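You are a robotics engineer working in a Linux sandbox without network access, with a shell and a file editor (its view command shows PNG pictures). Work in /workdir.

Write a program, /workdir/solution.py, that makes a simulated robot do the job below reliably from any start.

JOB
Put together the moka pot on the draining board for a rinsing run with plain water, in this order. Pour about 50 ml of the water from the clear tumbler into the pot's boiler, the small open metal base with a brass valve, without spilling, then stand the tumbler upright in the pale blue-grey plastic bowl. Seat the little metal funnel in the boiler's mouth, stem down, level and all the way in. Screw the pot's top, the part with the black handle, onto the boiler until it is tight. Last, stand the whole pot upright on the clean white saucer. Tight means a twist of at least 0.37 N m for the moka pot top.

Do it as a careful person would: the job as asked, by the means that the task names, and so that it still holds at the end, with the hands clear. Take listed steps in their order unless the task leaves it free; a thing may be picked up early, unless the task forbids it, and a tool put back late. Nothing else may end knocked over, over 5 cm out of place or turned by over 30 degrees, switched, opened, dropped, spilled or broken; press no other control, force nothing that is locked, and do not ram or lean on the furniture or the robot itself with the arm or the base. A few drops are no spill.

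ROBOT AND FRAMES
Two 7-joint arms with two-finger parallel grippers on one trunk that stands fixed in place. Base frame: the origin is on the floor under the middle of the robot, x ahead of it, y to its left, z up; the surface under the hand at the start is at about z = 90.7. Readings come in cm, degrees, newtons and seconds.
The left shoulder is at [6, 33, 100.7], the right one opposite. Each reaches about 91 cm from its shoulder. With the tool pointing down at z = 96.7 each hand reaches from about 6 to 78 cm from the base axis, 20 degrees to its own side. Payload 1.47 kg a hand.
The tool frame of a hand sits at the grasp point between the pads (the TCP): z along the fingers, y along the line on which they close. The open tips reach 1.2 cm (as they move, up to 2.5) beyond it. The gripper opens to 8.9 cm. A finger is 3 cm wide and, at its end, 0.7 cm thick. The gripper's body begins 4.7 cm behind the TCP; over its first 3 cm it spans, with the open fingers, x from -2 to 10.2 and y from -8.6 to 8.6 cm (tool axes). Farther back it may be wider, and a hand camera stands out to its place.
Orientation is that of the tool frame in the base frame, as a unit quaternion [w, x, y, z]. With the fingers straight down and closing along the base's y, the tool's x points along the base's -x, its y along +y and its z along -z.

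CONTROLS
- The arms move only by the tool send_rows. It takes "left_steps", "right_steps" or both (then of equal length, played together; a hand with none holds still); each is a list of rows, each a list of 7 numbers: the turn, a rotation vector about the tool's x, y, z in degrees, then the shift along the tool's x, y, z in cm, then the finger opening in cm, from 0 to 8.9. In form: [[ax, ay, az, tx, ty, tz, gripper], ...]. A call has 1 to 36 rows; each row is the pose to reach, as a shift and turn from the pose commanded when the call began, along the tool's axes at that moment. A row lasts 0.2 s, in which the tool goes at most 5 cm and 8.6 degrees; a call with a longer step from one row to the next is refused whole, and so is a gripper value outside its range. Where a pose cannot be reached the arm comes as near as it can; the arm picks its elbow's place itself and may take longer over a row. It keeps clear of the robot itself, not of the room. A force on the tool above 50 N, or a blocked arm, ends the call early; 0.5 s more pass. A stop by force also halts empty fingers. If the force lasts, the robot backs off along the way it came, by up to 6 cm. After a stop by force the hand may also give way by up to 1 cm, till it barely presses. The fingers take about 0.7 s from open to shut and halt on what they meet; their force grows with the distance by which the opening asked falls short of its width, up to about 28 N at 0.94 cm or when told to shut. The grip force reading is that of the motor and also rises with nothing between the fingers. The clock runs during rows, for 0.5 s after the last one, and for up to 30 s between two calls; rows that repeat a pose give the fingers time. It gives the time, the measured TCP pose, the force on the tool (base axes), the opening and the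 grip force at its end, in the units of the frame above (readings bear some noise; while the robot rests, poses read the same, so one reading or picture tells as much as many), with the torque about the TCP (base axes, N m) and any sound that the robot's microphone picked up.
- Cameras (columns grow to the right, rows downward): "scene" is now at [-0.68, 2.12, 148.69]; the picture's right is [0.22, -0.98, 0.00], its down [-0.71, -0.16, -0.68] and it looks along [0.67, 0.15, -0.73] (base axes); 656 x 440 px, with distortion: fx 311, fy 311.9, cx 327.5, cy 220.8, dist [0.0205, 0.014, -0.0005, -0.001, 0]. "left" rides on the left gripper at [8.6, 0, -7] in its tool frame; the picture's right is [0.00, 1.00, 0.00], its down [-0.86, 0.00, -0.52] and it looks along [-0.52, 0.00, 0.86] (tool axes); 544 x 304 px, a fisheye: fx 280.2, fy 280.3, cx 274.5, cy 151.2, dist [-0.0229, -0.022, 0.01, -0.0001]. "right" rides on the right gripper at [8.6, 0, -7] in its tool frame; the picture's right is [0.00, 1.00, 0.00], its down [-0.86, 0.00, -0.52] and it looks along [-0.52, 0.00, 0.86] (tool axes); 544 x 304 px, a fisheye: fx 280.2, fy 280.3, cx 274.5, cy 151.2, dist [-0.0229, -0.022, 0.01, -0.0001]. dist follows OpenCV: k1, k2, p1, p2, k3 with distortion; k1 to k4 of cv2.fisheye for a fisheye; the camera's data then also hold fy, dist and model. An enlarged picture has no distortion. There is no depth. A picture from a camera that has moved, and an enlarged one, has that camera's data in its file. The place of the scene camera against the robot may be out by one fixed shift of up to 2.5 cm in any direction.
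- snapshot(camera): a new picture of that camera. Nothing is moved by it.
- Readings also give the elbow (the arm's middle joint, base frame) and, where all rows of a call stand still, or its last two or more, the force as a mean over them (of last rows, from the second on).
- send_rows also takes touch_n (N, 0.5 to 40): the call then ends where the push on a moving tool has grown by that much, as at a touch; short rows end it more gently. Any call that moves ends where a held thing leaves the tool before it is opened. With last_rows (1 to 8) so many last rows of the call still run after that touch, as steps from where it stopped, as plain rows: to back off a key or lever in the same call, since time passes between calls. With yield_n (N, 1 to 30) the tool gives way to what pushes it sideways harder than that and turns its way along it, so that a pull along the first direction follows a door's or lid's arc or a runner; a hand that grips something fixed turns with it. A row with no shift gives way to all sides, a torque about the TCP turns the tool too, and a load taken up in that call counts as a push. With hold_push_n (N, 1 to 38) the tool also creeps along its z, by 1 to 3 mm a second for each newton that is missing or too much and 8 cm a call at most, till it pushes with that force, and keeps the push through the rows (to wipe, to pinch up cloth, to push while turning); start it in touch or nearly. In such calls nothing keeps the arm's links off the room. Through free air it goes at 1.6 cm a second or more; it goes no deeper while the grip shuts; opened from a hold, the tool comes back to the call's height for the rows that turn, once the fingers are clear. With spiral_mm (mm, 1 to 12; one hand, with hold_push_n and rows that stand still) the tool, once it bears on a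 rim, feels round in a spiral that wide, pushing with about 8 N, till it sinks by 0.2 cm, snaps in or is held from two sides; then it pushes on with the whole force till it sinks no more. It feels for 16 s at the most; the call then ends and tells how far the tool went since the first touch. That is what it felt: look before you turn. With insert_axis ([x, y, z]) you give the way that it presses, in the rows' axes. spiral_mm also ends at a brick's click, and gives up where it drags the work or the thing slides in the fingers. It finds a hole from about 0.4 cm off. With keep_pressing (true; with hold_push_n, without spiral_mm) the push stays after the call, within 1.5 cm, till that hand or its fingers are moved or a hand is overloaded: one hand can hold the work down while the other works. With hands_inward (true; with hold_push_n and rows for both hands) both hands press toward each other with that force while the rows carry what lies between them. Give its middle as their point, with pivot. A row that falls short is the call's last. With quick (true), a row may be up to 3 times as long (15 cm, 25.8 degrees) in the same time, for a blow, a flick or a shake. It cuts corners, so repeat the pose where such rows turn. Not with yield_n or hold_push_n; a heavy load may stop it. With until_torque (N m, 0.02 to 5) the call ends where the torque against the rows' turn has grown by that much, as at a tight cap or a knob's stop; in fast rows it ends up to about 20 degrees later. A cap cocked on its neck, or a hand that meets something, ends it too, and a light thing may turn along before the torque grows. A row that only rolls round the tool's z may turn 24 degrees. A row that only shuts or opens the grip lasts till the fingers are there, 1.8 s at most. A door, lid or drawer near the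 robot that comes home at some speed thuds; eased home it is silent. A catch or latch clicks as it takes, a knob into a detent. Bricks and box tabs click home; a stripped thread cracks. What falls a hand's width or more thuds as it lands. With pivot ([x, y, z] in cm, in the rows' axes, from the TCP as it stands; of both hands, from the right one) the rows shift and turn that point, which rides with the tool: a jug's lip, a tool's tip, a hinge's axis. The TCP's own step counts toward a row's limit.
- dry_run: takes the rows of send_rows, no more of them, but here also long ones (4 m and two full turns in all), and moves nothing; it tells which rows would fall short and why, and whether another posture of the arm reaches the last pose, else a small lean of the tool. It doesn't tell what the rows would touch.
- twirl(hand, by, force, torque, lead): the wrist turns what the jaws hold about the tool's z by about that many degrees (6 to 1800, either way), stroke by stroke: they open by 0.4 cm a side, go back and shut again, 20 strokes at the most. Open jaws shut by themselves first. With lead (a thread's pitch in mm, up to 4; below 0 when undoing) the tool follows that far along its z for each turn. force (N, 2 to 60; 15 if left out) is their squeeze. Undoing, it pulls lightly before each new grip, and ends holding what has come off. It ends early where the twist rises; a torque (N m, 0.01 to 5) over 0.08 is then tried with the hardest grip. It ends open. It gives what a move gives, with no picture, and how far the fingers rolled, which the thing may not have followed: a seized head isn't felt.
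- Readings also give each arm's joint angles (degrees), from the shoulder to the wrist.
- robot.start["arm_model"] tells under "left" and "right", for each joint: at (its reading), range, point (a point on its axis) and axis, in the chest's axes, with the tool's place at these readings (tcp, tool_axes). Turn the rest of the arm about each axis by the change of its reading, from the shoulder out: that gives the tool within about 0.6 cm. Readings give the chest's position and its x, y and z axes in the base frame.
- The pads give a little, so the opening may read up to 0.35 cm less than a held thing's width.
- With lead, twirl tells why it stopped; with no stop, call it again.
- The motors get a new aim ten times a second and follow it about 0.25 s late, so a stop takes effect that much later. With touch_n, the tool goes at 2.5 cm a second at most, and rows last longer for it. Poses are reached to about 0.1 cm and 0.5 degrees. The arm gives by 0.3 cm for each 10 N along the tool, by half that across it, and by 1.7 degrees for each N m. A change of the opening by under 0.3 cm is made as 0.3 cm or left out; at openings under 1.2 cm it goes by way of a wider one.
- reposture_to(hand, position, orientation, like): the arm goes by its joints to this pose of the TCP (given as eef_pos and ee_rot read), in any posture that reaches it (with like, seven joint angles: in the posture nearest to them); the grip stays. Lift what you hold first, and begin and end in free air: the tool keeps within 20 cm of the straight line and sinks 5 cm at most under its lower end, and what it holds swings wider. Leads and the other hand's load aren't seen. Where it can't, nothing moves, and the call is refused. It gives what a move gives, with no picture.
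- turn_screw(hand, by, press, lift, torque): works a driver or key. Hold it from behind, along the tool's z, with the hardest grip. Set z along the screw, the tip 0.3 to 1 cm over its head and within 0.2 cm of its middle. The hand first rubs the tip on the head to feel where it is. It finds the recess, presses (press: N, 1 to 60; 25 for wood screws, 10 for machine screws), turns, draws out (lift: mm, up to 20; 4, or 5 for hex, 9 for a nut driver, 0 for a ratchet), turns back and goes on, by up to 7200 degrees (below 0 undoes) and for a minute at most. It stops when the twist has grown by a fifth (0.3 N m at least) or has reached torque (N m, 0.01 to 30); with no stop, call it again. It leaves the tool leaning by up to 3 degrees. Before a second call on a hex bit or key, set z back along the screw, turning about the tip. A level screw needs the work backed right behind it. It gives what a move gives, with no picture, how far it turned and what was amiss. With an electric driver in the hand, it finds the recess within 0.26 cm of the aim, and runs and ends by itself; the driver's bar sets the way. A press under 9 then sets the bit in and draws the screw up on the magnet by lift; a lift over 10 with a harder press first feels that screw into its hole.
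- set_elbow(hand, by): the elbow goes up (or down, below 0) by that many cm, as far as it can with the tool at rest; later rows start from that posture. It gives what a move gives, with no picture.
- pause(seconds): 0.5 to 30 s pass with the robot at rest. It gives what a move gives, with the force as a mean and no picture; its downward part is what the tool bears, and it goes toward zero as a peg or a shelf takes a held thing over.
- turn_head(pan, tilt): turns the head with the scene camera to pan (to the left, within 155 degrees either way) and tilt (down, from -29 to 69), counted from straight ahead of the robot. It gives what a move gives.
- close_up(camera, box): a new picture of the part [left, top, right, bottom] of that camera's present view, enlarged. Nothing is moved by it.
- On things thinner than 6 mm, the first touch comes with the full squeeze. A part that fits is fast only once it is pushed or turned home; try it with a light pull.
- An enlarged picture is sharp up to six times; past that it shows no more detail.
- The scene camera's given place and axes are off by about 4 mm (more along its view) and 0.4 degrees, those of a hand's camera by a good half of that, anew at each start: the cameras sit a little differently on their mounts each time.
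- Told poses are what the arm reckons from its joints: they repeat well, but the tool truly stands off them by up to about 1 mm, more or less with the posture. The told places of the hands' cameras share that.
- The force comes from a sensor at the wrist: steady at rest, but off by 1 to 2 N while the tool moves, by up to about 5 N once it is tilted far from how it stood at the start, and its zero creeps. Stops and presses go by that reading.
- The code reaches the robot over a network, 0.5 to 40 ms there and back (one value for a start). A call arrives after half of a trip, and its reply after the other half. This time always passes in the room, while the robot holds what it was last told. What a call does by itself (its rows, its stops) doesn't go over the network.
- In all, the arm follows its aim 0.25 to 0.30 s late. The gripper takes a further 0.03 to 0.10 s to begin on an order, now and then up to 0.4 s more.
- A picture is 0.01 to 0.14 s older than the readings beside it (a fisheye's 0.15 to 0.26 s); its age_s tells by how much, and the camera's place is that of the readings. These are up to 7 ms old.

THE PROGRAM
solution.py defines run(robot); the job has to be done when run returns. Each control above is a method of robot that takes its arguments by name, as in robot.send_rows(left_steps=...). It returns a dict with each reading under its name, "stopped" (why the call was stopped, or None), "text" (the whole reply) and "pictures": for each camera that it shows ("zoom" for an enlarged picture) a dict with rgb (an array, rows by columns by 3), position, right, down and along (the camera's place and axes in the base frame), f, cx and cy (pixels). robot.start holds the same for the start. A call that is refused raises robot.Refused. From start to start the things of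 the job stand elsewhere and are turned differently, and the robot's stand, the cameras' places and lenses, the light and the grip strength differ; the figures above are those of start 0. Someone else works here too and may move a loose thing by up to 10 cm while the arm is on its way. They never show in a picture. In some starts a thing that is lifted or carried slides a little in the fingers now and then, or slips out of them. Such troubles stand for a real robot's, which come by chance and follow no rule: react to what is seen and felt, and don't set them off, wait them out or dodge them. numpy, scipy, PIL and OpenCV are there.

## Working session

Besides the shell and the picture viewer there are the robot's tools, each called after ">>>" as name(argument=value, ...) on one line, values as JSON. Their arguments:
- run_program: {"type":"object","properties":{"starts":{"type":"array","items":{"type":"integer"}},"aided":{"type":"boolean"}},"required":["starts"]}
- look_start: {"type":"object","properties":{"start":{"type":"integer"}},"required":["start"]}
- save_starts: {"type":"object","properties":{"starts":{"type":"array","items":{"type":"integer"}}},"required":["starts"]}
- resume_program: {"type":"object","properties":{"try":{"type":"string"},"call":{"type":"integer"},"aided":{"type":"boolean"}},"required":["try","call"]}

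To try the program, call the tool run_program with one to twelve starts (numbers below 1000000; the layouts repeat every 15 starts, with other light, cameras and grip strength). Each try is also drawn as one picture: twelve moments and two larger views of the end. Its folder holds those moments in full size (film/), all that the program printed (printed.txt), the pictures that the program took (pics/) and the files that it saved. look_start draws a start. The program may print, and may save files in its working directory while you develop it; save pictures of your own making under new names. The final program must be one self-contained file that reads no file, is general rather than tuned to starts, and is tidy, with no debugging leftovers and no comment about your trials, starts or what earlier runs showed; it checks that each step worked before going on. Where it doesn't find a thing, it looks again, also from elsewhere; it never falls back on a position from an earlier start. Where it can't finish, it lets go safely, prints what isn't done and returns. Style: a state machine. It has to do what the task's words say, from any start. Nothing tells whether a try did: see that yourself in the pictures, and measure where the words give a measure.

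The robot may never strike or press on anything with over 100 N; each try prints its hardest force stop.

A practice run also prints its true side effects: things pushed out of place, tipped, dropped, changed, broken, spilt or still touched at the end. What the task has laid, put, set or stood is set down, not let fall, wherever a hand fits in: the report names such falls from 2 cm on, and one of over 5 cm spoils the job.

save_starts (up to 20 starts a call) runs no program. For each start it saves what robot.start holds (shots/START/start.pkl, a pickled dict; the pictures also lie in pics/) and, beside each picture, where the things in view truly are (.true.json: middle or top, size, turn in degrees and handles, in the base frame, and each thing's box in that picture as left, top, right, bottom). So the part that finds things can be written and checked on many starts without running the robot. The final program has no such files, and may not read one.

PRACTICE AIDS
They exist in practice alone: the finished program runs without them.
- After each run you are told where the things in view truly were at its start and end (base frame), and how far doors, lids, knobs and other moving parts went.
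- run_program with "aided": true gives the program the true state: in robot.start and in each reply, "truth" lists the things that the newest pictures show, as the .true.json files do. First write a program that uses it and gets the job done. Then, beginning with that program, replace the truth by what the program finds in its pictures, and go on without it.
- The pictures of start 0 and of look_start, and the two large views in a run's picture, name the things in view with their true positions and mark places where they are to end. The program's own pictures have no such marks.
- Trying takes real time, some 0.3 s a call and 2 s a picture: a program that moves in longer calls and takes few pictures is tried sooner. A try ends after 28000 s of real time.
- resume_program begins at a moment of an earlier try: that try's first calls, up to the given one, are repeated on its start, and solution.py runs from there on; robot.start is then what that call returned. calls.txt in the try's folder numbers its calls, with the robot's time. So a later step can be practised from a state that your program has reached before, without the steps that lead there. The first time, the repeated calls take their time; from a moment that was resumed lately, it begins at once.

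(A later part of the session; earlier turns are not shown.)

View /tmp/a.png

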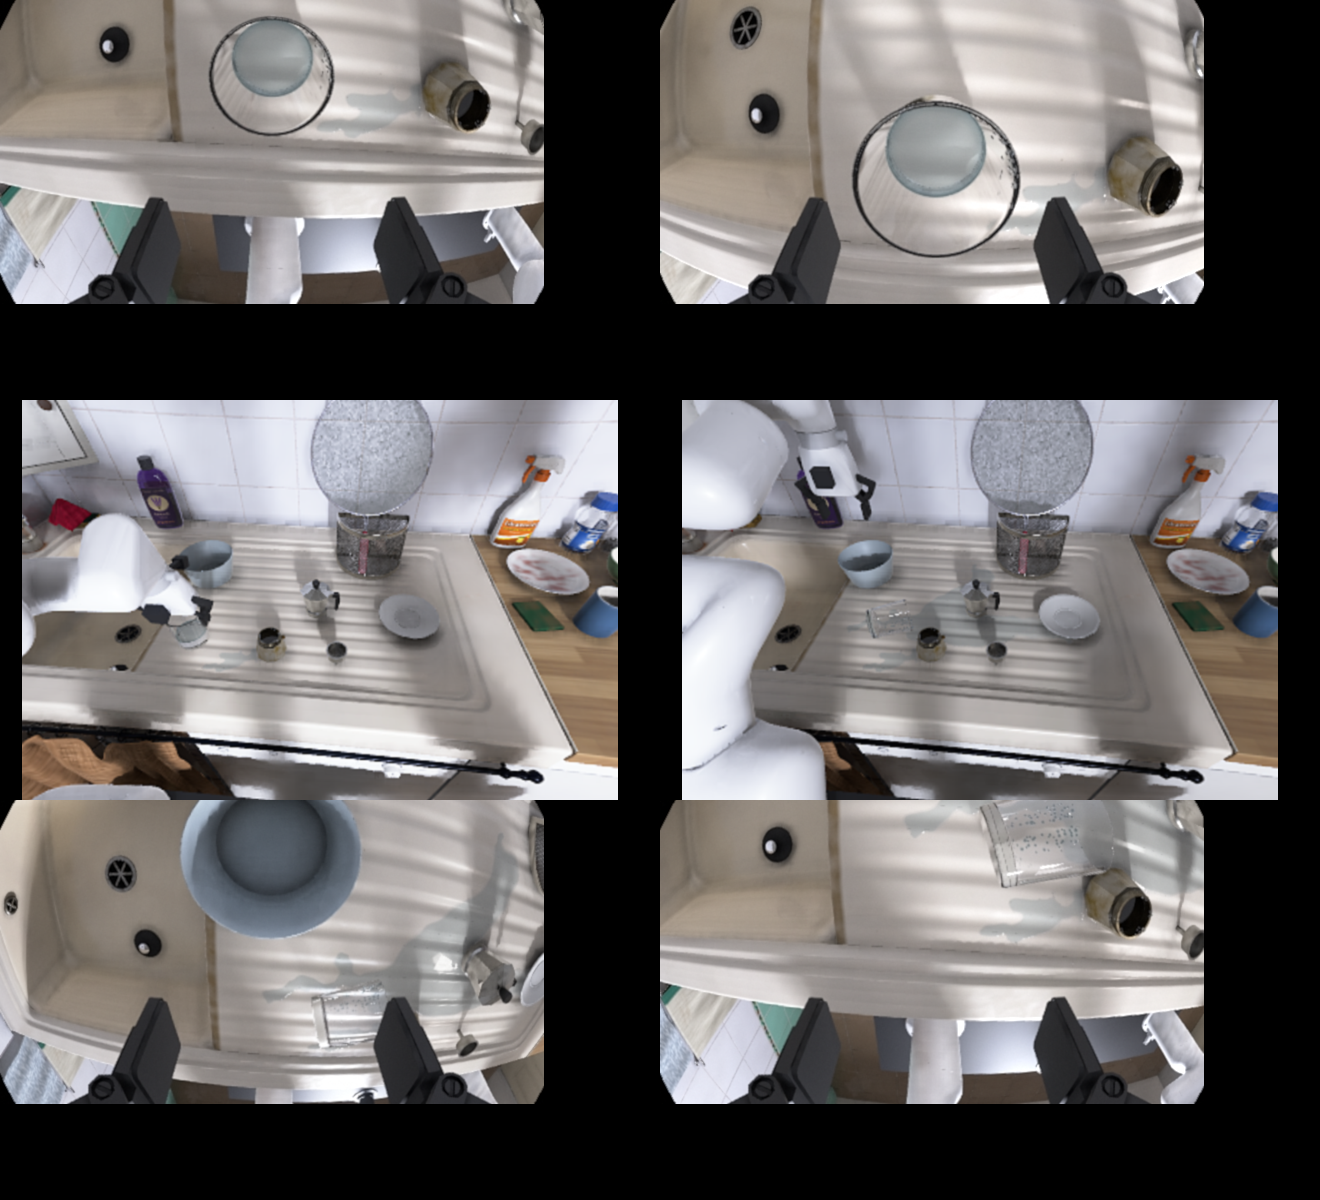

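```bash
cd /workdir/runs; python3 - <<'E'
from PIL import Image, ImageDraw
import glob
W=Image.new('RGB',(1680,1200))
for i,s in enumerate(range(112,124)):
    f=sorted(glob.glob(f'053_start{s}/film/11_*.png'))[0]
    im=Image.open(f).convert('RGB'); w,h=im.size
    im=im.crop((int(w*.22),int(h*.22),int(w*.88),int(h*.75))).resize((560,300),Image.LANCZOS)
    ImageDraw.Draw(im).text((4,4),str(s),fill=(255,0,0))
    W.paste(im,((i%3)*560,(i//3)*300))
W.save('/tmp/a.png')
E
for s in 113 116 123; do cat 053_start$s/printed.txt; done
```

```text
Trouble in tightening the top: the pot slipped out of the fingers.
Done, with 48 ml of water in the pot and its top tightened to 0.55 N m.
Trouble in finding the things: the funnel is not where it was.
Done, with 50 ml of water in the pot and its top tightened to 0.56 N m.
Trouble in pouring 50 ml of water into the boiler: the tumbler has slid in the fingers.
Trouble in tightening the top: the pot slipped out of the fingers.
Done, with 48 ml of water in the pot and its top tightened to 0.58 N m.
```

View /tmp/a.png

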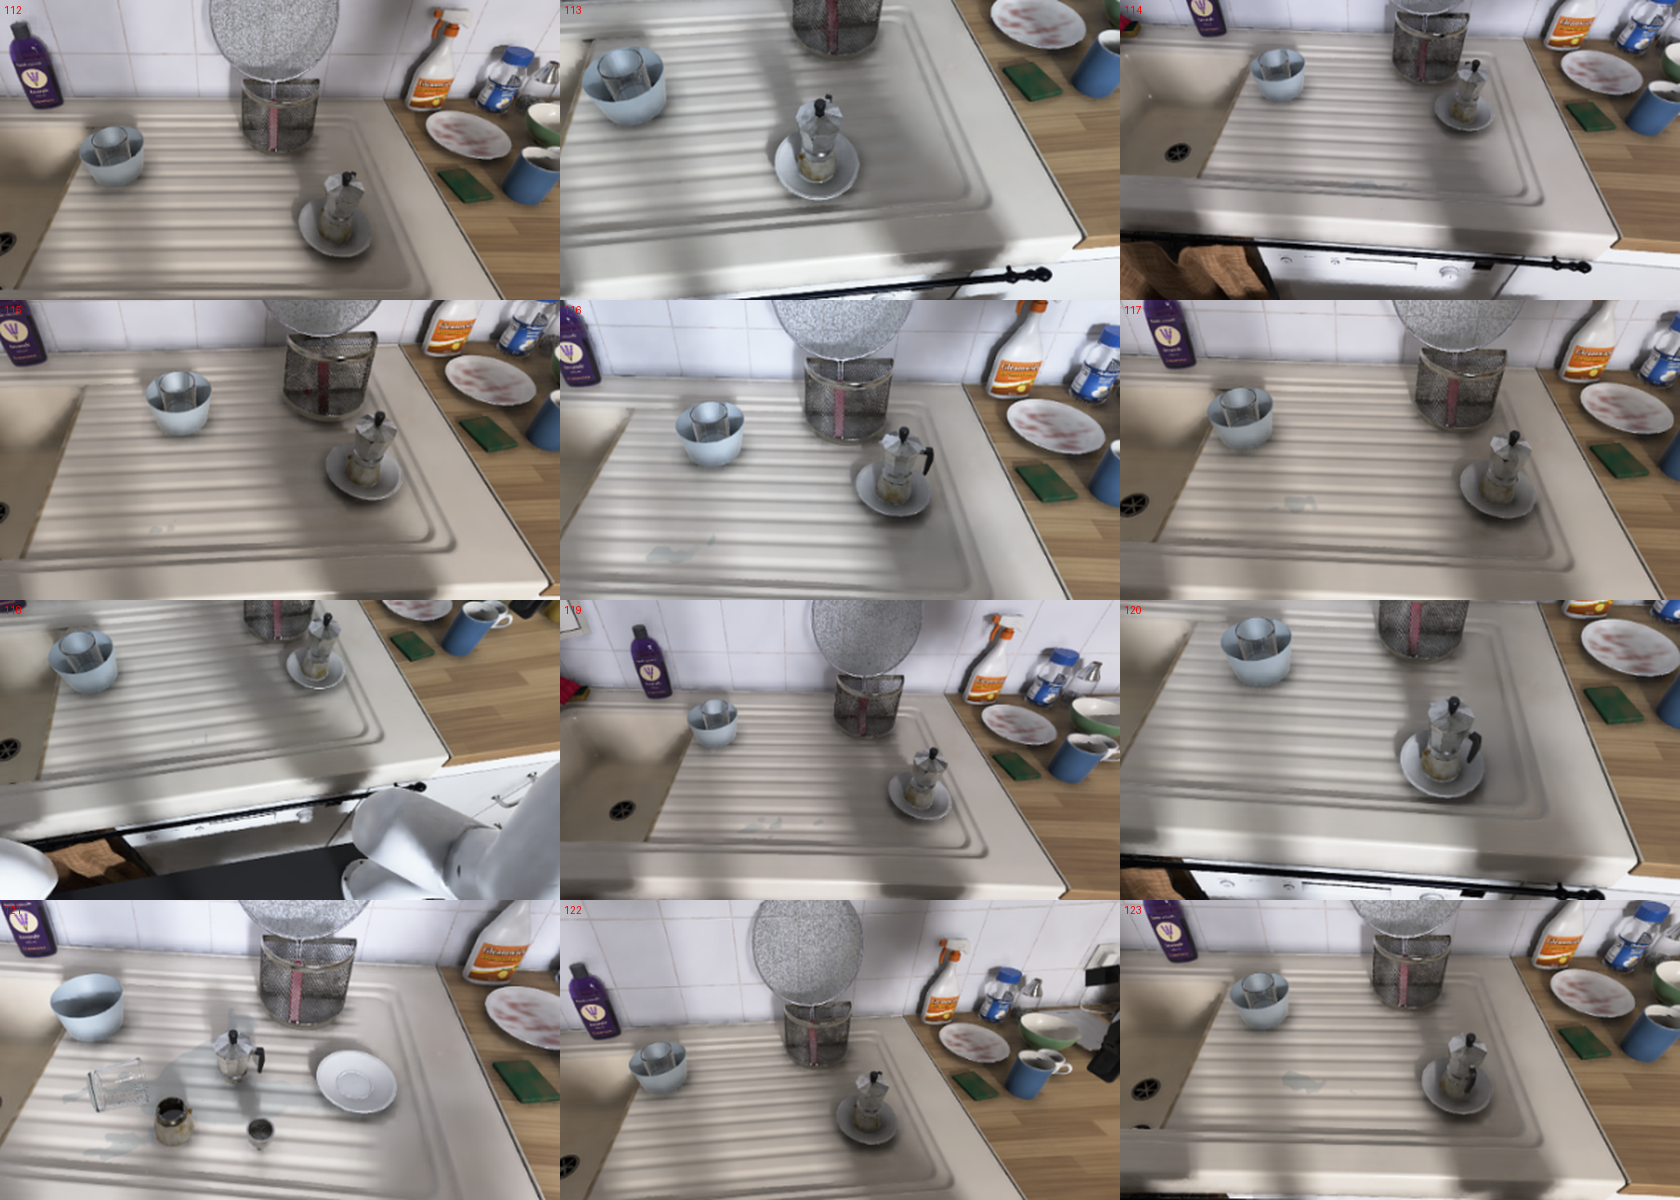

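```bash
cd /workdir; cat dev/src/20_vision.py dev/src/30_water.py | grep -v '#D$'
```

```text
# ---------------------------------------------------------------- pictures

class Picture:
    """A picture of a hand's camera, plain (a fisheye) or enlarged, with that camera's place put right by shift."""

    def __init__(self, data, shift=np.zeros(3)):
        u, _, vt = np.linalg.svd(np.array([data['right'], data['down'], data['along']], float))
        self.axes, self.eye = u @ vt, np.array(data['position'], float) + shift
        self.focal = np.array([data['f'], data.get('fy') or data['f']])
        self.middle = np.array([data['cx'], data['cy']])
        self.bend = data['dist'] if data.get('model') == 'fisheye' else None
        grain = 1.0 if self.bend is None else 0.6
        self.rgb = cv2.GaussianBlur(np.asarray(data['rgb'], np.float32), (0, 0), grain) + 8.0

    def pixels(self, points):
        seen = (points - self.eye) @ self.axes.T
        if self.bend is None:
            return self.middle + self.focal * seen[..., :2] / np.maximum(seen[..., 2:], 1e-6)
        off_axis = np.linalg.norm(seen[..., :2], axis=-1, keepdims=True) + 1e-9
        angle = np.arctan2(off_axis, seen[..., 2:])
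        bent = angle * np.polyval([*self.bend[::-1], 1.0], np.minimum(angle, 1.2) ** 2)
        return self.middle + self.focal * seen[..., :2] * bent / off_axis

    def in_frame(self, origin, axes):
        """The same picture with its camera's place told in another frame."""
        picture = copy.copy(self)
        picture.eye, picture.axes = (self.eye - origin) @ axes, self.axes @ axes
        return picture

    def slopes(self, blur):
        """The way in which it gets brighter at each pixel, with a length that nears 1 at a clear edge."""
        light = cv2.GaussianBlur(brightness(self.rgb), (0, 0), blur)
        slopes = np.nan_to_num(np.stack(np.gradient(light)[::-1], axis=-1)) * blur
        return slopes / np.sqrt((slopes ** 2).sum(-1, keepdims=True) + 0.025 ** 2)

    def hide(self, corners):
        """Blanks the part of the picture that a convex body covers."""
        hull = cv2.convexHull(np.clip(self.pixels(corners), -5000, 5000).astype(np.int32))
        cv2.fillConvexPoly(self.rgb, hull, (math.nan,) * 3)

    def colours(self, points, blur=0.0):
        """The colours at an array of points with two index axes, blurred over so many cm; nan outside the picture."""
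        rgb = self.rgb
        if blur:
            distance = np.linalg.norm(points.mean(axis=(0, 1)) - self.eye)
            rgb = cv2.GaussianBlur(rgb, (0, 0), max(0.3, blur * self.focal[0] / distance))
        return cv2.remap(rgb, self.pixels(points).astype(np.float32), None, cv2.INTER_LINEAR,
                         borderValue=(math.nan,) * 3)


def plan(pictures, corner, cell, shape, z):
    """The level plane at height z as seen from straight above: rows go along x, columns along y."""
    points = np.full((*shape, 3), z, np.float32)
    points[..., :2] = corner + cell * np.indices(shape).transpose(1, 2, 0)
    rgb = pictures[0].colours(points, 0.4 * cell)
    for picture in pictures[1:]:
        rgb = np.where(np.isnan(rgb), picture.colours(points, 0.4 * cell), rgb)
    return rgb


def brightness(rgb):
    return np.log(rgb.mean(axis=-1))


def blueness(rgb):
    return np.log(rgb[..., 2] / rgb[..., 0])


@dataclass(frozen=True)
class Ring:
    """A level ring of a thing and what shows there.

    Edges: 'rise' and 'fall' get brighter or darker outward, 'edge' does either.
    Tones, against the board: 'dark', 'blue', 'cool' (a little blue) and 'warm'.
    facing bounds the cosine between a point's outward direction and the way to the camera.
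    """
    shows: str
    radius: float
    height: float
    weight: float = 1.0
    facing: tuple = (-1.0, 1.0)
    corners: int = 0
    turn: float = 0.0

    def points(self, count):
        """Points round the ring over the thing's foot, and the outward normal at each."""
        angles = (np.arange(count) + 0.5) * 2 * math.pi / count
        across, radii = angles, np.full(count, self.radius)
        if self.corners:
            sector = 2 * math.pi / self.corners
            across = (angles // sector + 0.5) * sector
            radii = radii * math.cos(sector / 2) / np.cos(angles - across)
        angles, across = angles + math.radians(self.turn), across + math.radians(self.turn)
        points = np.column_stack([radii * np.cos(angles), radii * np.sin(angles), np.full(count, self.height)])
        return points, np.column_stack([np.cos(across), np.sin(across), np.zeros(count)])


# What gives each thing away in a wide search.
SIGNS = {
    'tumbler': [Ring('fall', 3.66, 9.2), Ring('rise', 4.03, 9.2)],
    'bowl': [Ring('edge', 7.4, 7.55), Ring('blue', 6.6, 7.55), Ring('blue', 3.5, 7.55, 0.5)],
    'boiler': [Ring('rise', 2.48, 5.5), Ring('dark', 1.7, 5.5), Ring('edge', 3.4, 0.2), Ring('warm', 2.9, 2.5)],
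    'funnel': [Ring('rise', 2.3, 5.1, 0.5), Ring('edge', 2.3, 5.1, 0.5), Ring('rise', 1.9, 5.1),
               Ring('dark', 1.5, 5.1, 0.5)],
    'top': [Ring('edge', 3.56, 7.0), Ring('rise', 0.95, 10.0, 0.7), Ring('dark', 0.5, 10.0, 0.7)],
    'saucer': [Ring('edge', 7.5, 1.95), Ring('edge', 3.3, 1.0, 0.5), Ring('cool', 5.5, 1.95, 0.7)],
}

# The sharp edges by which each thing is measured.
OUTLINE = {
    'tumbler': [Ring('rise', 3.96, 9.15, facing=(-1.0, 0.3)), Ring('fall', 3.73, 9.2, facing=(0.3, 1.0))],
    'bowl': [Ring('edge', 7.3, 7.55)],
    'boiler': [Ring('rise', 2.44, 5.5), Ring('edge', 2.215, 5.5, 0.6)],
    'funnel': [Ring('edge', 2.29, 5.1), Ring('edge', 1.95, 5.1)],
    'top': [Ring('edge', 3.7, 7.05, corners=10)],
    'saucer': [Ring('edge', 7.5, 1.95)],
    'base': [Ring('fall', 2.29, 5.65), Ring('edge', 1.95, 5.65)],
}

# The edges that show of a thing between the fingers, from the grip down.
HELD = {
    'tumbler': [*OUTLINE['tumbler'], Ring('rise', 3.96, 9.05, facing=(0.5, 1.0))],
    'boiler': OUTLINE['boiler'], 'base': OUTLINE['base'],
    'funnel': [Ring('rise', 1.967, 4.92), Ring('edge', 2.313, 4.92), Ring('edge', 2.07, 3.05, facing=(0.3, 1.0))],
    'top': [Ring('edge', 3.62, 6.88, facing=(0.7, 1.0), corners=10), Ring('edge', 2.79, 1.31, facing=(0.0, 1.0)),
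            Ring('edge', 2.49, 1.31, facing=(0.4, 1.0), corners=10), Ring('edge', 2.76, -0.05, facing=(0.3, 1.0))],
}
SIGNS['base'] = SIGNS['boiler']
SIGNS['pot'], OUTLINE['pot'], HELD['pot'] = ([replace(ring, height=ring.height + TOP_SEAT) for ring in rings['top']]
                                             for rings in (SIGNS, OUTLINE, HELD))

# Points (radius, height) on the top's handle.
HANDLE = ((4.6, 7.0), (5.0, 7.0), (5.4, 6.2), (5.7, 4.5))


def likeness(pictures, rings, low, high, z, cell):
    """How well the rings show for each place of the foot on a grid from low to high (0 to 1)."""
    size = np.ceil((np.asarray(high) - low) / cell).astype(int) + 1
    border = math.ceil(max(ring.radius for ring in rings) / cell) + 1
    total = np.zeros(size, np.float32)
    for ring in rings:
        rgb = plan(pictures, np.asarray(low) - border * cell, cell, tuple(size + 2 * border), z + ring.height)
        light, blue = brightness(rgb), blueness(rgb)
        if np.isnan(light).all():
            continue
        if ring.shows in ('rise', 'fall', 'edge'):
            slopes = np.array(np.gradient(cv2.GaussianBlur(light, (0, 0), 0.7))) * 3.0
            if ring.shows == 'edge':
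                tints = np.array(np.gradient(cv2.GaussianBlur(blue, (0, 0), 1.0))) * 4.0
                slopes = np.where((tints ** 2).sum(0) > (slopes ** 2).sum(0), tints, slopes)
            slopes = np.nan_to_num(slopes / np.sqrt((slopes ** 2).sum(0) + 0.07 ** 2))
            if ring.shows == 'edge':
                slopes = np.array([slopes[0] ** 2 - slopes[1] ** 2, 2 * slopes[0] * slopes[1]])
        else:
            darker, bluer = np.nanmedian(light) - light, blue - np.nanmedian(blue)
            tone = {'dark': (darker - 0.3) / 0.5, 'blue': (bluer - 0.08) / 0.1, 'warm': (-bluer - 0.02) / 0.1,
                    'cool': np.minimum(bluer / 0.05, (0.2 - bluer) / 0.05)}[ring.shows]
            tone = np.nan_to_num(np.clip(tone, 0, 1))
        points, normals = ring.points(40)
        for (i, j), (x, y, _) in zip(np.round(points[:, :2] / cell).astype(int) + border, normals):
            window = np.s_[..., i:i + size[0], j:j + size[1]]
            if ring.shows in ('rise', 'fall', 'edge'):
                a, b = {'rise': (x, y), 'fall': (-x, -y), 'edge': (x * x - y * y, 2 * x * y)}[ring.shows]
                total += ring.weight * (a * slopes[0][window] + b * slopes[1][window])
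            else:
                total += ring.weight * tone[window]
    return total / (40 * sum(ring.weight for ring in rings))


def peak(scores, low, cell):
    """The best score of a likeness map and its place."""
    return float(scores.max()), low + cell * np.array(np.unravel_index(scores.argmax(), scores.shape))


def visible(rings, count, eye):
    """The rings' points that show from the eye (in the thing's frame), their normals and the signs of their edges."""
    parts = []
    for ring in rings:
        points, normals = ring.points(count)
        cosines = normals[:, :2] @ eye[:2] / np.linalg.norm(eye[:2])
        used = (ring.facing[0] - 1e-6 <= cosines) & (cosines <= ring.facing[1] + 1e-6)
        parts.append((points[used], normals[used], np.full(used.sum(), {'rise': 1, 'fall': -1, 'edge': 0}[ring.shows])))
    return (np.concatenate(part) for part in zip(*parts))


def agreement(picture, slopes, points, tangents, signs):
    """How well an edge with each tangent and sign shows at each point (-1 to 1)."""
    pixels = picture.pixels(points)
    along = picture.pixels(points + 0.01 * tangents) - pixels
    along /= np.linalg.norm(along, axis=-1, keepdims=True) + 1e-9
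    seen = cv2.remap(slopes, pixels.astype(np.float32), None, cv2.INTER_LINEAR)
    across = seen[..., 1] * along[..., 0] - seen[..., 0] * along[..., 1]
    return np.where(signs == 0, across, signs * abs(across)) * across - (seen * along).sum(-1) ** 2


def search(picture, rings, foot, axes, spread):
    """Tries placements all round a rough one, ever closer round the best; spread is as for trace."""
    pivot, spread = rings[0].height * UP, np.asarray(spread)
    points, normals, signs = visible(rings, 48, (picture.eye - foot) @ axes)
    random, kept = np.random.default_rng(0), np.zeros((1, 6))
    for blur, step in ((4.0, 1.0), (3.0, 0.4), (2.0, 0.2), (1.5, 0.1)):
        trials = np.vstack([kept, random.choice(kept, 3000) + step * random.normal(size=(3000, 6))])
        turned = (spin(trials[:, 3:] * spread[3:]) @ axes).transpose(0, 2, 1)
        feet = foot + axes @ pivot + trials[:, :3] * spread[:3] - pivot @ turned
        scores = agreement(picture, picture.slopes(blur), feet[:, None] + points @ turned,
                           np.cross(UP, normals) @ turned, signs).mean(1) - 0.01 * (trials ** 2).sum(1)
        kept = trials[np.argsort(-scores)[:40]]
    return feet[scores.argmax()], turned[scores.argmax()].T


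def trace(picture, rings, foot, axes, spread, reach=0.12):
    """Fits the rings to the edges near them.

    spread is how far x, y, z (cm) and the turns about them (degrees) may be off.
    Returns the foot, the axes and the share of the outline that lies on edges.
    """
    pivot, spread = rings[0].height * UP, np.asarray(spread, float)
    points, normals, signs = visible(rings, 120, (picture.eye - foot) @ axes)
    points, signs = points - pivot, signs[:, None]

    def placed(change):
        turned = spin(change[3:] * spread[3:]) @ axes
        return foot + axes @ pivot + change[:3] * spread[:3], turned

    change = np.zeros(6)
    for window in (reach, 0.75 * reach, 0.5 * reach, 0.5 * reach):
        middle, turned = placed(change)
        at, out = middle + points @ turned.T, normals @ turned.T
        offsets = np.linspace(-window, window, 17)
        line = at[:, None] + offsets[:, None] * out[:, None]
        inner, outer = (picture.colours(line + side * 0.03 * out[:, None]) for side in (-1, 1))
        step = np.nan_to_num(outer - inner)
        strength = np.where(signs == 0, np.sqrt((step ** 2).mean(-1)), signs * step.mean(-1))
        index, strongest = np.arange(len(at)), strength[:, 1:-1].argmax(1) + 1
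        before, crest, after = (strength[index, strongest + k] for k in (-1, 0, 1))
        contrast = crest / np.nan_to_num((inner + outer).mean(-1)[index, strongest] / 2, nan=1e3)
        weights = np.clip((contrast - 0.015) / 0.05, 0, 1) * (crest > before) * (crest > after)
        fraction = 0.5 * (before - after) / np.minimum(before - 2 * crest + after, -1e-6) * (weights > 0)
        edges = picture.pixels(at + (offsets[strongest] + fraction * (offsets[1] - offsets[0]))[:, None] * out)
        along = picture.pixels(at + 0.01 * np.cross(turned[:, 2], out)) - picture.pixels(at)
        across = along[:, ::-1] * [1, -1] / np.linalg.norm(along, axis=1, keepdims=True)
        tolerance = 0.15 * reach * np.linalg.norm(along, axis=1).mean() / 0.01

        def misses(trial):
            middle, turned = placed(trial)
            return ((picture.pixels(middle + points @ turned.T) - edges) * across).sum(1) / tolerance

        change = least_squares(lambda trial: np.concatenate([weights * misses(trial), 0.5 * trial]),
                               change, loss='cauchy').x
    middle, turned = placed(change)
    return middle - turned @ pivot, turned, float(np.mean((weights > 0.2) * (np.abs(misses(change)) < 1.5)))


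def narrow_down(picture, rings, foot, axes, spread, leeway):
    """Searches finely round a rough place, nearer and farther by the share leeway too, and fits the rings there."""
    cell = 0.025 + rings[0].radius / 200
    ray = foot + rings[0].height * UP - picture.eye
    turned = [replace(ring, turn=bearing(axes[:, 0])) for ring in rings]
    found = []
    for share in np.arange(-leeway, leeway + 0.001, 0.015):
        x, y, z = foot + share * ray
        low = np.array([x, y]) - 0.7
        score, place = peak(likeness([picture], turned, low, low + 1.4, z, cell), low, cell)
        found.append((score, np.array([*place, z])))
    return trace(picture, rings, best(found), axes, spread, 2.5 * cell)


def handle_heading(pictures, foot, name):
    """The way in which the black handle of the top or of the whole pot points; None for other things."""
    if name not in ('top', 'pot'):
        return None
    foot, headings = foot + (name == 'pot') * TOP_SEAT * UP, np.arange(0, 360, 3)
    points = np.array([[foot + radius * heading(angle) + height * UP for angle in headings]
                       for radius, height in HANDLE])
    light = np.array([brightness(picture.colours(points)) for picture in pictures])
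    beside = np.fmin(np.roll(light, 5, axis=-1), np.roll(light, -5, axis=-1))
    darker = np.nan_to_num(beside - light).sum(axis=(0, 1))
    return wrap(float(headings[sum(np.roll(darker, k) * (3 - abs(k)) for k in range(-2, 3)).argmax()]))


@dataclass(frozen=True)
class Rest:
    """How a thing lies on its side (its tilt and the height of its foot), and what shows of it from above.

    rings are its edges, sides its straight outlines (radius and height at both ends), dark is a dark patch.
    """
    tilt: float
    height: float
    rings: list
    sides: list
    dark: Ring

    def edges(self):
        """Points on its edges with their tangents and signs; its own x points down."""
        points, normals, signs = visible(self.rings, 14, -heading(0))
        parts = [(points, np.cross(UP, normals), signs)]
        for low, high in np.reshape(self.sides, (-1, 2, 2)):
            count = max(2, round(np.linalg.norm(high - low) / 0.7))
            for way in (-1, 1):
                line = np.linspace([0, way * low[0], low[1]], [0, way * high[0], high[1]], count)
                parts.append((line, np.gradient(line, axis=0), np.zeros(count)))
        return (np.concatenate(part) for part in zip(*parts))

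    def placed(self, trials):
        """The feet and the transposed axes for rows of x, y (of a point in its body) and its axis's heading."""
        turned = (spin(trials[:, 2:] * UP) @ spin([0.0, self.tilt, 0.0])).transpose(0, 2, 1)
        return on_board((trials[:, :2] - 4.0 * turned[:, 2, :2]).T).T + self.height * UP, turned


UPPER = (0.1, 1.0)
RESTS = {
    'funnel': Rest(62.0, 0.31,
                   [Ring('rise', 1.96, 5.1), Ring('edge', 2.29, 5.1), Ring('edge', 2.04, 3.05, facing=UPPER)],
                   [(0.3, 0.2, 0.3, 1.6), (2.04, 3.1, 2.04, 4.6)], Ring('dark', 0.9, 5.1)),
    'top': Rest(84.0, 2.75, [Ring('edge', *size, facing=UPPER) for size in ((3.6, 7.0), (2.76, 0.0), (2.78, 1.3))],
                [(2.76, 0.1, 2.76, 1.2), (2.55, 1.8, 3.55, 6.7), (3.2, 7.15, 1.0, 8.1), (0.55, 8.7, 0.95, 10.0)],
                Ring('dark', 0.3, 9.5)),
}


def find_lying(pictures, name, low, high):
    """The likeliest way in which a thing lies on its side between two corners of the board, and its score."""
    rest, random = RESTS[name], np.random.default_rng(0)
    points, tangents, signs = rest.edges()
    around = Ring('dark', 0.5 * SIZE[name][1] + 2.0, 0.0).points(10)[0][:, ::-1] + 0.6 * SIZE[name][1] * UP
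    patch, weights = np.vstack([rest.dark.points(5)[0], around]), np.repeat([0.06, -0.05], [5, 10])
    lights = [brightness(picture.rgb) for picture in pictures]
    darks = [np.nan_to_num(np.clip((np.nanmedian(light) - light - 0.3) / 0.5, 0, 1)) for light in lights]

    def rate(trials):
        scores = np.zeros(len(trials))
        for picture, dark in zip(pictures, darks):
            slopes = picture.slopes(max(1.0, blur * picture.focal[0] / (picture.eye - on_board(low))[2]))
            for part in np.array_split(np.arange(len(trials)), math.ceil(len(trials) / 10000)):
                feet, turned = rest.placed(trials[part])
                pixels = picture.pixels(feet[:, None] + patch @ turned).astype(np.float32)
                scores[part] += cv2.remap(dark, pixels, None, cv2.INTER_LINEAR) @ weights
                scores[part] += 0.7 * agreement(picture, slopes, feet[:, None] + points @ turned,
                                                tangents @ turned, signs).mean(1)
        return scores / len(pictures)

    trials = random.uniform([*low, -180], [*high, 180], (int(6000 + 50 * np.prod(high - low)), 3))
    for blur in (0.33, 0.22, 0.13, 0.07, 0.04):
        trials = trials[np.argsort(-rate(trials))[:2500]]
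        # What fits as well on both sides is a rib or the edge of the board.
        scores = rate(trials) - np.clip(np.minimum(rate(trials + [0, 5, 0]), rate(trials - [0, 5, 0])), 0, 1)
        kept = trials[np.argsort(-scores)[:400]]
        trials = np.repeat(kept, 12, axis=0) + blur * random.normal(size=(4800, 3)) * [0.7, 0.7, 15.0]
    (foot,), (turned,) = rest.placed(kept[:1])
    thing = Thing(name, foot, None, turned[2])
    if name == 'top':
        rolls = np.array([-162, -126, -90, -54, 54, 90, 126, 162])
        handles = foot + np.array([[radius * heading(roll) + height * UP for radius, height in HANDLE]
                                   for roll in rolls]) @ turned
        light = sum(np.nan_to_num(brightness(picture.colours(handles)), nan=5.0).sum(1) for picture in pictures)
        thing.handle = wrap(kept[0, 2] + rolls[light.argmin()])
    return scores.max(), thing


# ---------------------------------------------------------------- water

FLOOR = 1.2


def bore(height):
    """The tumbler's inner radius at a height above its foot."""
    return 3.27 + 0.05 * height


def volume_at(level):
    heights = np.linspace(FLOOR, level, 20)
    return float(np.mean(math.pi * bore(heights) ** 2) * (level - FLOOR))


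def kept_at(tilt):
    """The volume that the tumbler holds below its lip at a tilt."""
    top = SIZE['tumbler'][1]
    heights = np.linspace(FLOOR, top, 200)
    radii = bore(heights)
    chord = np.clip((bore(top) - (top - heights) / math.tan(math.radians(tilt))) / radii, -1, 1)
    return float(np.mean(radii ** 2 * (np.arccos(chord) - chord * np.sqrt(1 - chord ** 2))) * (top - FLOOR))


def tilt_keeping(volume):
    return brentq(lambda tilt: kept_at(tilt) - np.clip(volume, 2, 280), 5, 89)


def water_level(picture, foot, axis):
    """How high the water stands in the upright tumbler, by its edge as seen through the mouth; None if unseen."""
    rim = foot + SIZE['tumbler'][1] * axis
    heights = np.arange(FLOOR, 8.6, 0.03)
    angles = np.linspace(0, 2 * math.pi, 90, endpoint=False)
    wall = (foot + heights[:, None, None] * axis
            + bore(heights)[:, None, None] * np.column_stack([np.cos(angles), np.sin(angles), 0 * angles]))
    ways = wall - picture.eye
    in_mouth = picture.eye + ways * ((rim[2] - picture.eye[2]) / ways[..., 2:])
    rgb = np.log(picture.colours(wall))
    rgb[np.linalg.norm(in_mouth - rim, axis=-1) > 3.5] = math.nan
    teal = rgb[..., 1] + 0.5 * rgb[..., 2] - 1.75 * rgb[..., 0]
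    drops = teal[:-8] - teal[8:]
    scores = [np.median(row[row == row]) if (row == row).sum() > 15 else 0.0 for row in drops]
    if max(scores) < 0.03:
        return None
    level = heights[4 + np.argmax(scores)]
    for _ in range(2):
        ring = Ring('rise', bore(level), level)
        found = trace(picture, [ring], foot + level * (axis - UP), np.eye(3), [0.2, 0.2, 0.3, 0.01, 0.01, 0.01], 0.1)[0]
        level += 0.85 * (found[2] - foot[2])
    return level
```

```bash
cd /workdir; cmp solution.py runs/053_start123/solution.py && echo same; grep -n "#" solution.py | grep -v "# ----" ; grep -nE "open\(|pickle|json|import |time\.sleep|truth" solution.py; python3 -m pyflakes solution.py; wc -l solution.py
```

```text
same
19:# Radius and height of each thing. The base is the boiler with the funnel in it, the pot is the base with the top on.
23:# How high a thing's foot is over that of what it sits in or on.
525:# What gives each thing away in a wide search.
536:# The sharp edges by which each thing is measured.
547:# The edges that show of a thing between the fingers, from the grip down.
559:# Points (radius, height) on the top's handle.
772:        # What fits as well on both sides is a rib or the edge of the board.
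860:    # How far each held thing is likely to move in the fingers: ahead, sideways, down (cm) and about them (degrees).
1043:# The tumbler is poured from a grip that comes in aslant and stays a little short of its axis.
1047:# The left hand's headings in that grip, counted from straight out from its shoulder, at which its wrist stays bent.
1050:# Where the fingers pinch a fallen thing: how far up its axis, and where that point then is in the tool frame.
1368:# The states at which the job's steps begin, and begin again after a trouble.
1374:# What a state may fail with; a ValueError comes from a fit that finds no answer.
1377:# The places (x, y to the hand's side, z) and pitches from which the board is looked over, in turn.
6:import copy
7:import math
8:from contextlib import suppress
9:from dataclasses import dataclass, field, replace
11:import cv2
12:import numpy as np
13:from scipy.optimize import brentq, least_squares
14:from scipy.spatial.transform import Rotation
1832 solution.py
python3.13: No module named pyflakes
```

```bash
cd /workdir/dev; cat rs.sh src/xr.py src/90_aided.py; for s in $(seq 100 111); do echo $s $(grep -h "POUR" ../runs/051_start$s/printed.txt); done; cd ../runs; python3 - <<'E'
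from PIL import Image, ImageDraw
import glob
W=Image.new('RGB',(1680,1200))
for i,s in enumerate(range(100,112)):
    f=sorted(glob.glob(f'051_start{s}/film/11_*.png'))[0]
    im=Image.open(f).convert('RGB'); w,h=im.size
    im=im.crop((int(w*.22),int(h*.35),int(w*.72),int(h*.75))).resize((560,300),Image.LANCZOS)
    ImageDraw.Draw(im).text((4,4),str(s),fill=(255,0,0))
    W.paste(im,((i%3)*560,(i//3)*300))
W.save('/tmp/a.png')
E
```

```text
#!/bin/bash
# rs.sh run call [runfile]: builds a solution that resumes at the state kept at that call
cd /workdir/dev; python3 - <<P
import pickle,base64
S=pickle.load(open('/workdir/runs/$1/states.pkl','rb'))
body=open('src/$3').read() if '$3' else 'def run(robot):\n    job, state = resumed(robot, BLOB)\n    job.run(state)\n'
open('src/xr.py','w').write('\nBLOB=%r\n'%base64.b64encode(S[$2])+body)
P
bash mk.sh xr.py

BLOB=b'gASVggUAAAAAAAAojAdzZXRfdG9wlH2UKIwGdGhpbmdzlH2UKIwEYm93bJSMBVRoaW5nlH2UKIwEbmFtZZRoBIwEZm9vdJSMFm51bXB5Ll9jb3JlLm11bHRpYXJyYXmUjAxfcmVjb25zdHJ1Y3SUk5SMBW51bXB5lIwHbmRhcnJheZSTlEsAhZRDAWKUh5RSlChLAUsDhZRoDIwFZHR5cGWUk5SMAmY4lImIh5RSlChLA4wBPJROTk5K/////0r/////SwB0lGKJQxgua9F02+dQQNVTYcY8YkNA0q7B4OORVkCUdJRijAZoYW5kbGWUTowEYXhpc5RoC2gOSwCFlGgQh5RSlChLAUsDhZRoGIlDGAAAAAAAAAAAAAAAAAAAAAAAAAAAAADwP5R0lGJ1hpSMBnNhdWNlcpRoBX2UKGgHaCZoCGgLaA5LAIWUaBCHlFKUKEsBSwOFlGgYiUMYcT0K16MwS0Bcj8L1KFwxwDAqqRPQrFZAlHSUYmgdTmgeaAtoDksAhZRoEIeUUpQoSwFLA4WUaBiJQxgAAAAAAAAAAAAAAAAAAAAAAAAAAAAA8D+UdJRidYaUjAd0dW1ibGVylGgFfZQoaAdoNWgIaAtoDksAhZRoEIeUUpQoSwFLA4WUaBiJQxjrxeGuxPpQQF//FyLVi0NAbtRgF++kVkCUdJRiaB1OaB5oC2gOSwCFlGgQh5RSlChLAUsDhZRoGIlDGAAAAAAAAAAAAAAAAAAAAAAAAAAAAADwP5R0lGJ1hpSMA3RvcJRoBX2UKGgHaERoCGgLaA5LAIWUaBCHlFKUKEsBSwOFlGgYiUMYDYxg0e8FTEDZFN1lLcQZQJCVC61joVZAlHSUYmgdR8BWhzMDewuQaB5oC2gOSwCFlGgQh5RSlChLAUsDhZRoGIlDGAAAAAAAAAAAAAAAAAAAAAAAAAAAAADwP5R0lGJ1hpSMBGJhc2WUaAV9lChoB2hTaAhoC2gOSwCFlGgQh5RSlChLAUsDhZRoGIlDGOKv/luNKkVAaz0/qEE4L0AydiqF95xWQJR0lGJoHU5oHmgLaA5LAIWUaBCHlFKUKEsBSwOFlGgYiUMYAAAAAAAAAAAAAAAAAAAAAAAAAAAAAPA/lHSUYnWGlHWMBHN0ZXCUjAh0YWtlX3RvcJSMCHRyb3VibGVzlF2UjAVsb29rc5RLAIwEZnVsbJRHQFinoy8CMUmMC2xldmVsX3BpdGNolEdAUAAAAAAAAIwFcG91cnOUSwKMBnR1cm5lZJRHAAAAAAAAAAB1fZQojARsZWZ0lGgLaA5LAIWUaBCHlFKUKEsBSwOFlGgYiUMY6PaDiKPWbj9KPjnDqV2aP9D2uPCP3co/lHSUYowFcmlnaHSUaAtoDksAhZRoEIeUUpQoSwFLA4WUaBiJQxiMHeE9TrzRP+43kPqInLG/5EZQ8gGAwz+UdJRidV2UKEdAIczMzMzMzU6MBExvYWSUfZQoaAdoNWgIaAtoDksAhZRoEIeUUpQoSwFLA4WUaBiJQ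xi/0uWntkQAwAAAAAAAAACAdNqi8K5MHkCUdJRiaB5oC2gOSwCFlGgQh5RSlChLAUsDhZRoGIlDGM/X8egPgdA/a1wQB+qFYD+fbcIC6eruv5R0lGKMBXdpZHRolEdAHwAAAAAAAGgdTnWGlIeURwAAAAAAAAAAaHt9lChoB2hEaAhoC2gOSwCFlGgQh5RSlChLAUsDhZRoGIlDGKfLDxH37ZW/AAAAAAAAAAANMj1AVv4XQJR0lGJoHmgLaA5LAIWUaBCHlFKUKEsBSwOFlGgYiUMY8aBbZ3osZ7+6GWnHOMjgPkyc45v3/++/lHSUYmiJR0Ab1wo9cKPXaB1HwGZ5OfjVqmZ1hpRoe2iMhpSHlGV0lC4='
def run(robot):
    job, state = resumed(robot, BLOB)
    Job.hover = lambda s, arm, foot, psi, h: Hands.hover(s, arm, foot + 0.0 * heading(100), psi, h)
    Job.tighten = lambda s: None
    job.run(state)


import json, builtins
def note(*a):
    f_ = lambda x: ('%.2f' % x) if isinstance(x, (float, np.floating)) else '[' + ' '.join('%.2f' % v for v in np.ravel(x)) + ']' if isinstance(x, (np.ndarray, list, tuple)) and not isinstance(x, str) else str(x)
    with open('notes.txt', 'a') as f: builtins.print(*map(f_, a), file=f)
_call = Link.__call__
LOG, STATE = [], {'tag': '', 'truth': None, 'n': 0}
def _logged(self, control, **k):
    r = _call(self, control, **k); STATE['n'] += 1
    sound = [l for l in r['text'].split('\n') if 'sound' in l or 'hear' in l]
    if sound or (r.get('stopped') and 'by as much as was asked' not in r['stopped']): note('   !', r.get('time_s'), control, (r.get('stopped') or '')[:150], *sound)
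    with open('calls.jsonl', 'a') as f: f.write(json.dumps(dict(c=control, n=STATE['n'], o={a: b for a, b in k.items() if 'steps' not in a}, **{a: b for a, b in r.items() if a not in ('pictures', 'truth', 'arm_model', 'text')})) + '\n')
    if control in ('snapshot', 'close_up'):
        side = k['camera']; R = self.readings; arm = {a.side: a for a in STATE['job'].arms}.get(side)
        if control == 'snapshot': STATE['truth'] = r.get('truth')
        LOG.append(dict(tag=STATE['tag'], kind=control, n=STATE['n'], side=side, at=R.get(side + '_eef_pos'), rot=R.get(side + '_ee_rot'), opening=R.get(side + '_opening'), time=R['time_s'],
                        truth=r.get('truth') if control == 'snapshot' else None, known=STATE.get('known'), err=arm and STATE['job'].eyes.errors[side].tolist(),
                        load=arm and arm.load and [arm.load.name, arm.load.foot.tolist(), arm.load.axis.tolist(), arm.load.handle]))
        json.dump(LOG, open('log.json', 'w'))
    return r
Link.__call__ = _logged
TRUE = {'tumbler': 'tumbler', 'bowl': 'small plastic bowl', 'boiler': 'moka pot boiler', 'funnel': 'moka pot funnel',
        'top': 'moka pot top', 'saucer': 'saucer'}
def true_thing(truth, name):
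    if name in ('base', 'pot'):
        t = true_thing(truth, {'base': 'boiler', 'pot': 'top'}[name])
        return t and Thing(name, t.foot - TOP_SEAT * UP * (name == 'pot'), t.handle)
    T = {t['name']: t for t in truth or []}
    if name == 'bowl' and 'suds bowl' in T: return Thing(name, np.array(T['suds bowl']['top']) - .3 * UP)
    if name == 'top' and TRUE[name] not in T and 'moka pot lid' in T: return Thing(name, np.array(T['moka pot lid']['centre']) - 7.7 * UP, -90.)
    if TRUE[name] not in T: return None
    t = T[TRUE[name]]; c = np.array(t['centre'], float)
    c[2] = (c[2] + sum(t['foot_top_z']) / 2) / 2 - {'top': 3.47}.get(name, SIZE[name][1] / 2)
    if name == 'top':
        c -= 1.3 * heading(t['yaw'])
        if 'moka pot lid' in T: c[:2] = (c[:2] + T['moka pot lid']['centre'][:2]) / 2
        return Thing(name, c, t['yaw'])
    return Thing(name, c)
def _wrap_eyes():
    E = dict(vars(Eyes))
    def tagged(name, tag):
        def f(s, arm, *a):
            STATE['tag'] = tag + (' ' + a[0].name if a else ''); STATE['known'] = a and a[0].foot.tolist()
            r = E[name](s, arm, *a)
            if a:
                t = true_thing(STATE['truth'], a[0].name)
                if t and not a[0].lies and apart(t.foot, a[0].foot) > 1.5: note('   MOVED', t.name, a[0].foot, t.foot, 'hand', arm.side, arm.reading('eef_pos'), 't', s.link.readings['time_s'])
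                if name == 'measure': note('MEASURE', a[0].name, arm.side, r and t and r.foot - t.foot, r and t and r.handle and wrap(r.handle - t.handle), 'FAILED' if r is None else '')
                if name == 'still_there' and not r: note('NOT THERE', a[0].name, t and t.foot - a[0].foot)
            return r
        setattr(Eyes, name, f)
    tagged('overview', 'survey'); tagged('still_there', 'confirm'); tagged('measure', 'measure'); tagged('sight', 'sight'); tagged('check_load', 'held')
    def debug(s, arm, tag):
        STATE['tag'] = tag
        if arm is None:
            for c in ('left', 'right', 'scene'): s.link('snapshot', camera=c)
            return
        truth = s.link('snapshot', camera=arm.side).get('truth')
        if not arm.load or not truth: return
        n = {'pot': 'top', 'base': 'boiler'}.get(arm.load.name, arm.load.name); t = true_thing(truth, n)
        tt = [x for x in truth if x['name'] == TRUE[n]]
        if not tt: note('   held not listed', n); return
        pose = arm.pose; h = {'top': 3.47}.get(n, SIZE[n][1] / 2)
        c = pose.axes.T @ (t.foot + h * UP - pose.at); e = arm.load.foot + arm.load.axis * (h + 4.55 * (arm.load.name == 'pot'))
        note('HAND', tag, n, c - e, 'tilt', tt[0]['tilt'], 'expected', round(math.degrees(math.acos(min(1, (pose.axes @ arm.load.axis)[2])))), 'w', arm.reading('opening'), 't', s.link.readings['time_s'], 'call', STATE['n'])
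    Eyes.debug = debug
_wrap_eyes()
import pickle, base64
STATES = {}
def _keep(job, state):
    d = {k: v for k, v in vars(job).items() if k not in ('link', 'left', 'right', 'arms', 'eyes')}
    plain = lambda x: (type(x).__name__, vars(x)) if isinstance(x, (Thing, Load)) else x
    d['things'] = {k: plain(v) for k, v in d['things'].items()}; d['troubles'] = [str(t) for t in d['troubles']]
    STATES[STATE['n']] = pickle.dumps((state, d, job.eyes.errors, [(a.asked, plain(a.load), plain(a.as_taken)) for a in job.arms]))
    pickle.dump(STATES, open('states.pkl', 'wb'))
def resumed(robot, blob=None):
    robot.start.update(robot.pause(seconds=.5))
    robot.start.setdefault('arm_model', {'left': {'point': [[6, 33, 0]]}, 'right': {'point': [[6, -33, 0]]}})
    job = STATE['job'] = Job(robot)
    if blob is None: return job, None
    state, d, job.eyes.errors, arms = pickle.loads(base64.b64decode(blob))
    made = lambda x: x and globals()[x[0]](**x[1])
    d['things'] = {k: made(v) for k, v in d['things'].items()}
    vars(job).update(d)
    for a, (asked, load, taken) in zip(job.arms, arms): a.asked, a.load, a.as_taken = asked, made(load), made(taken)
    return job, state
100
101
102
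103
104
105
106
107
108
109
110
111
```

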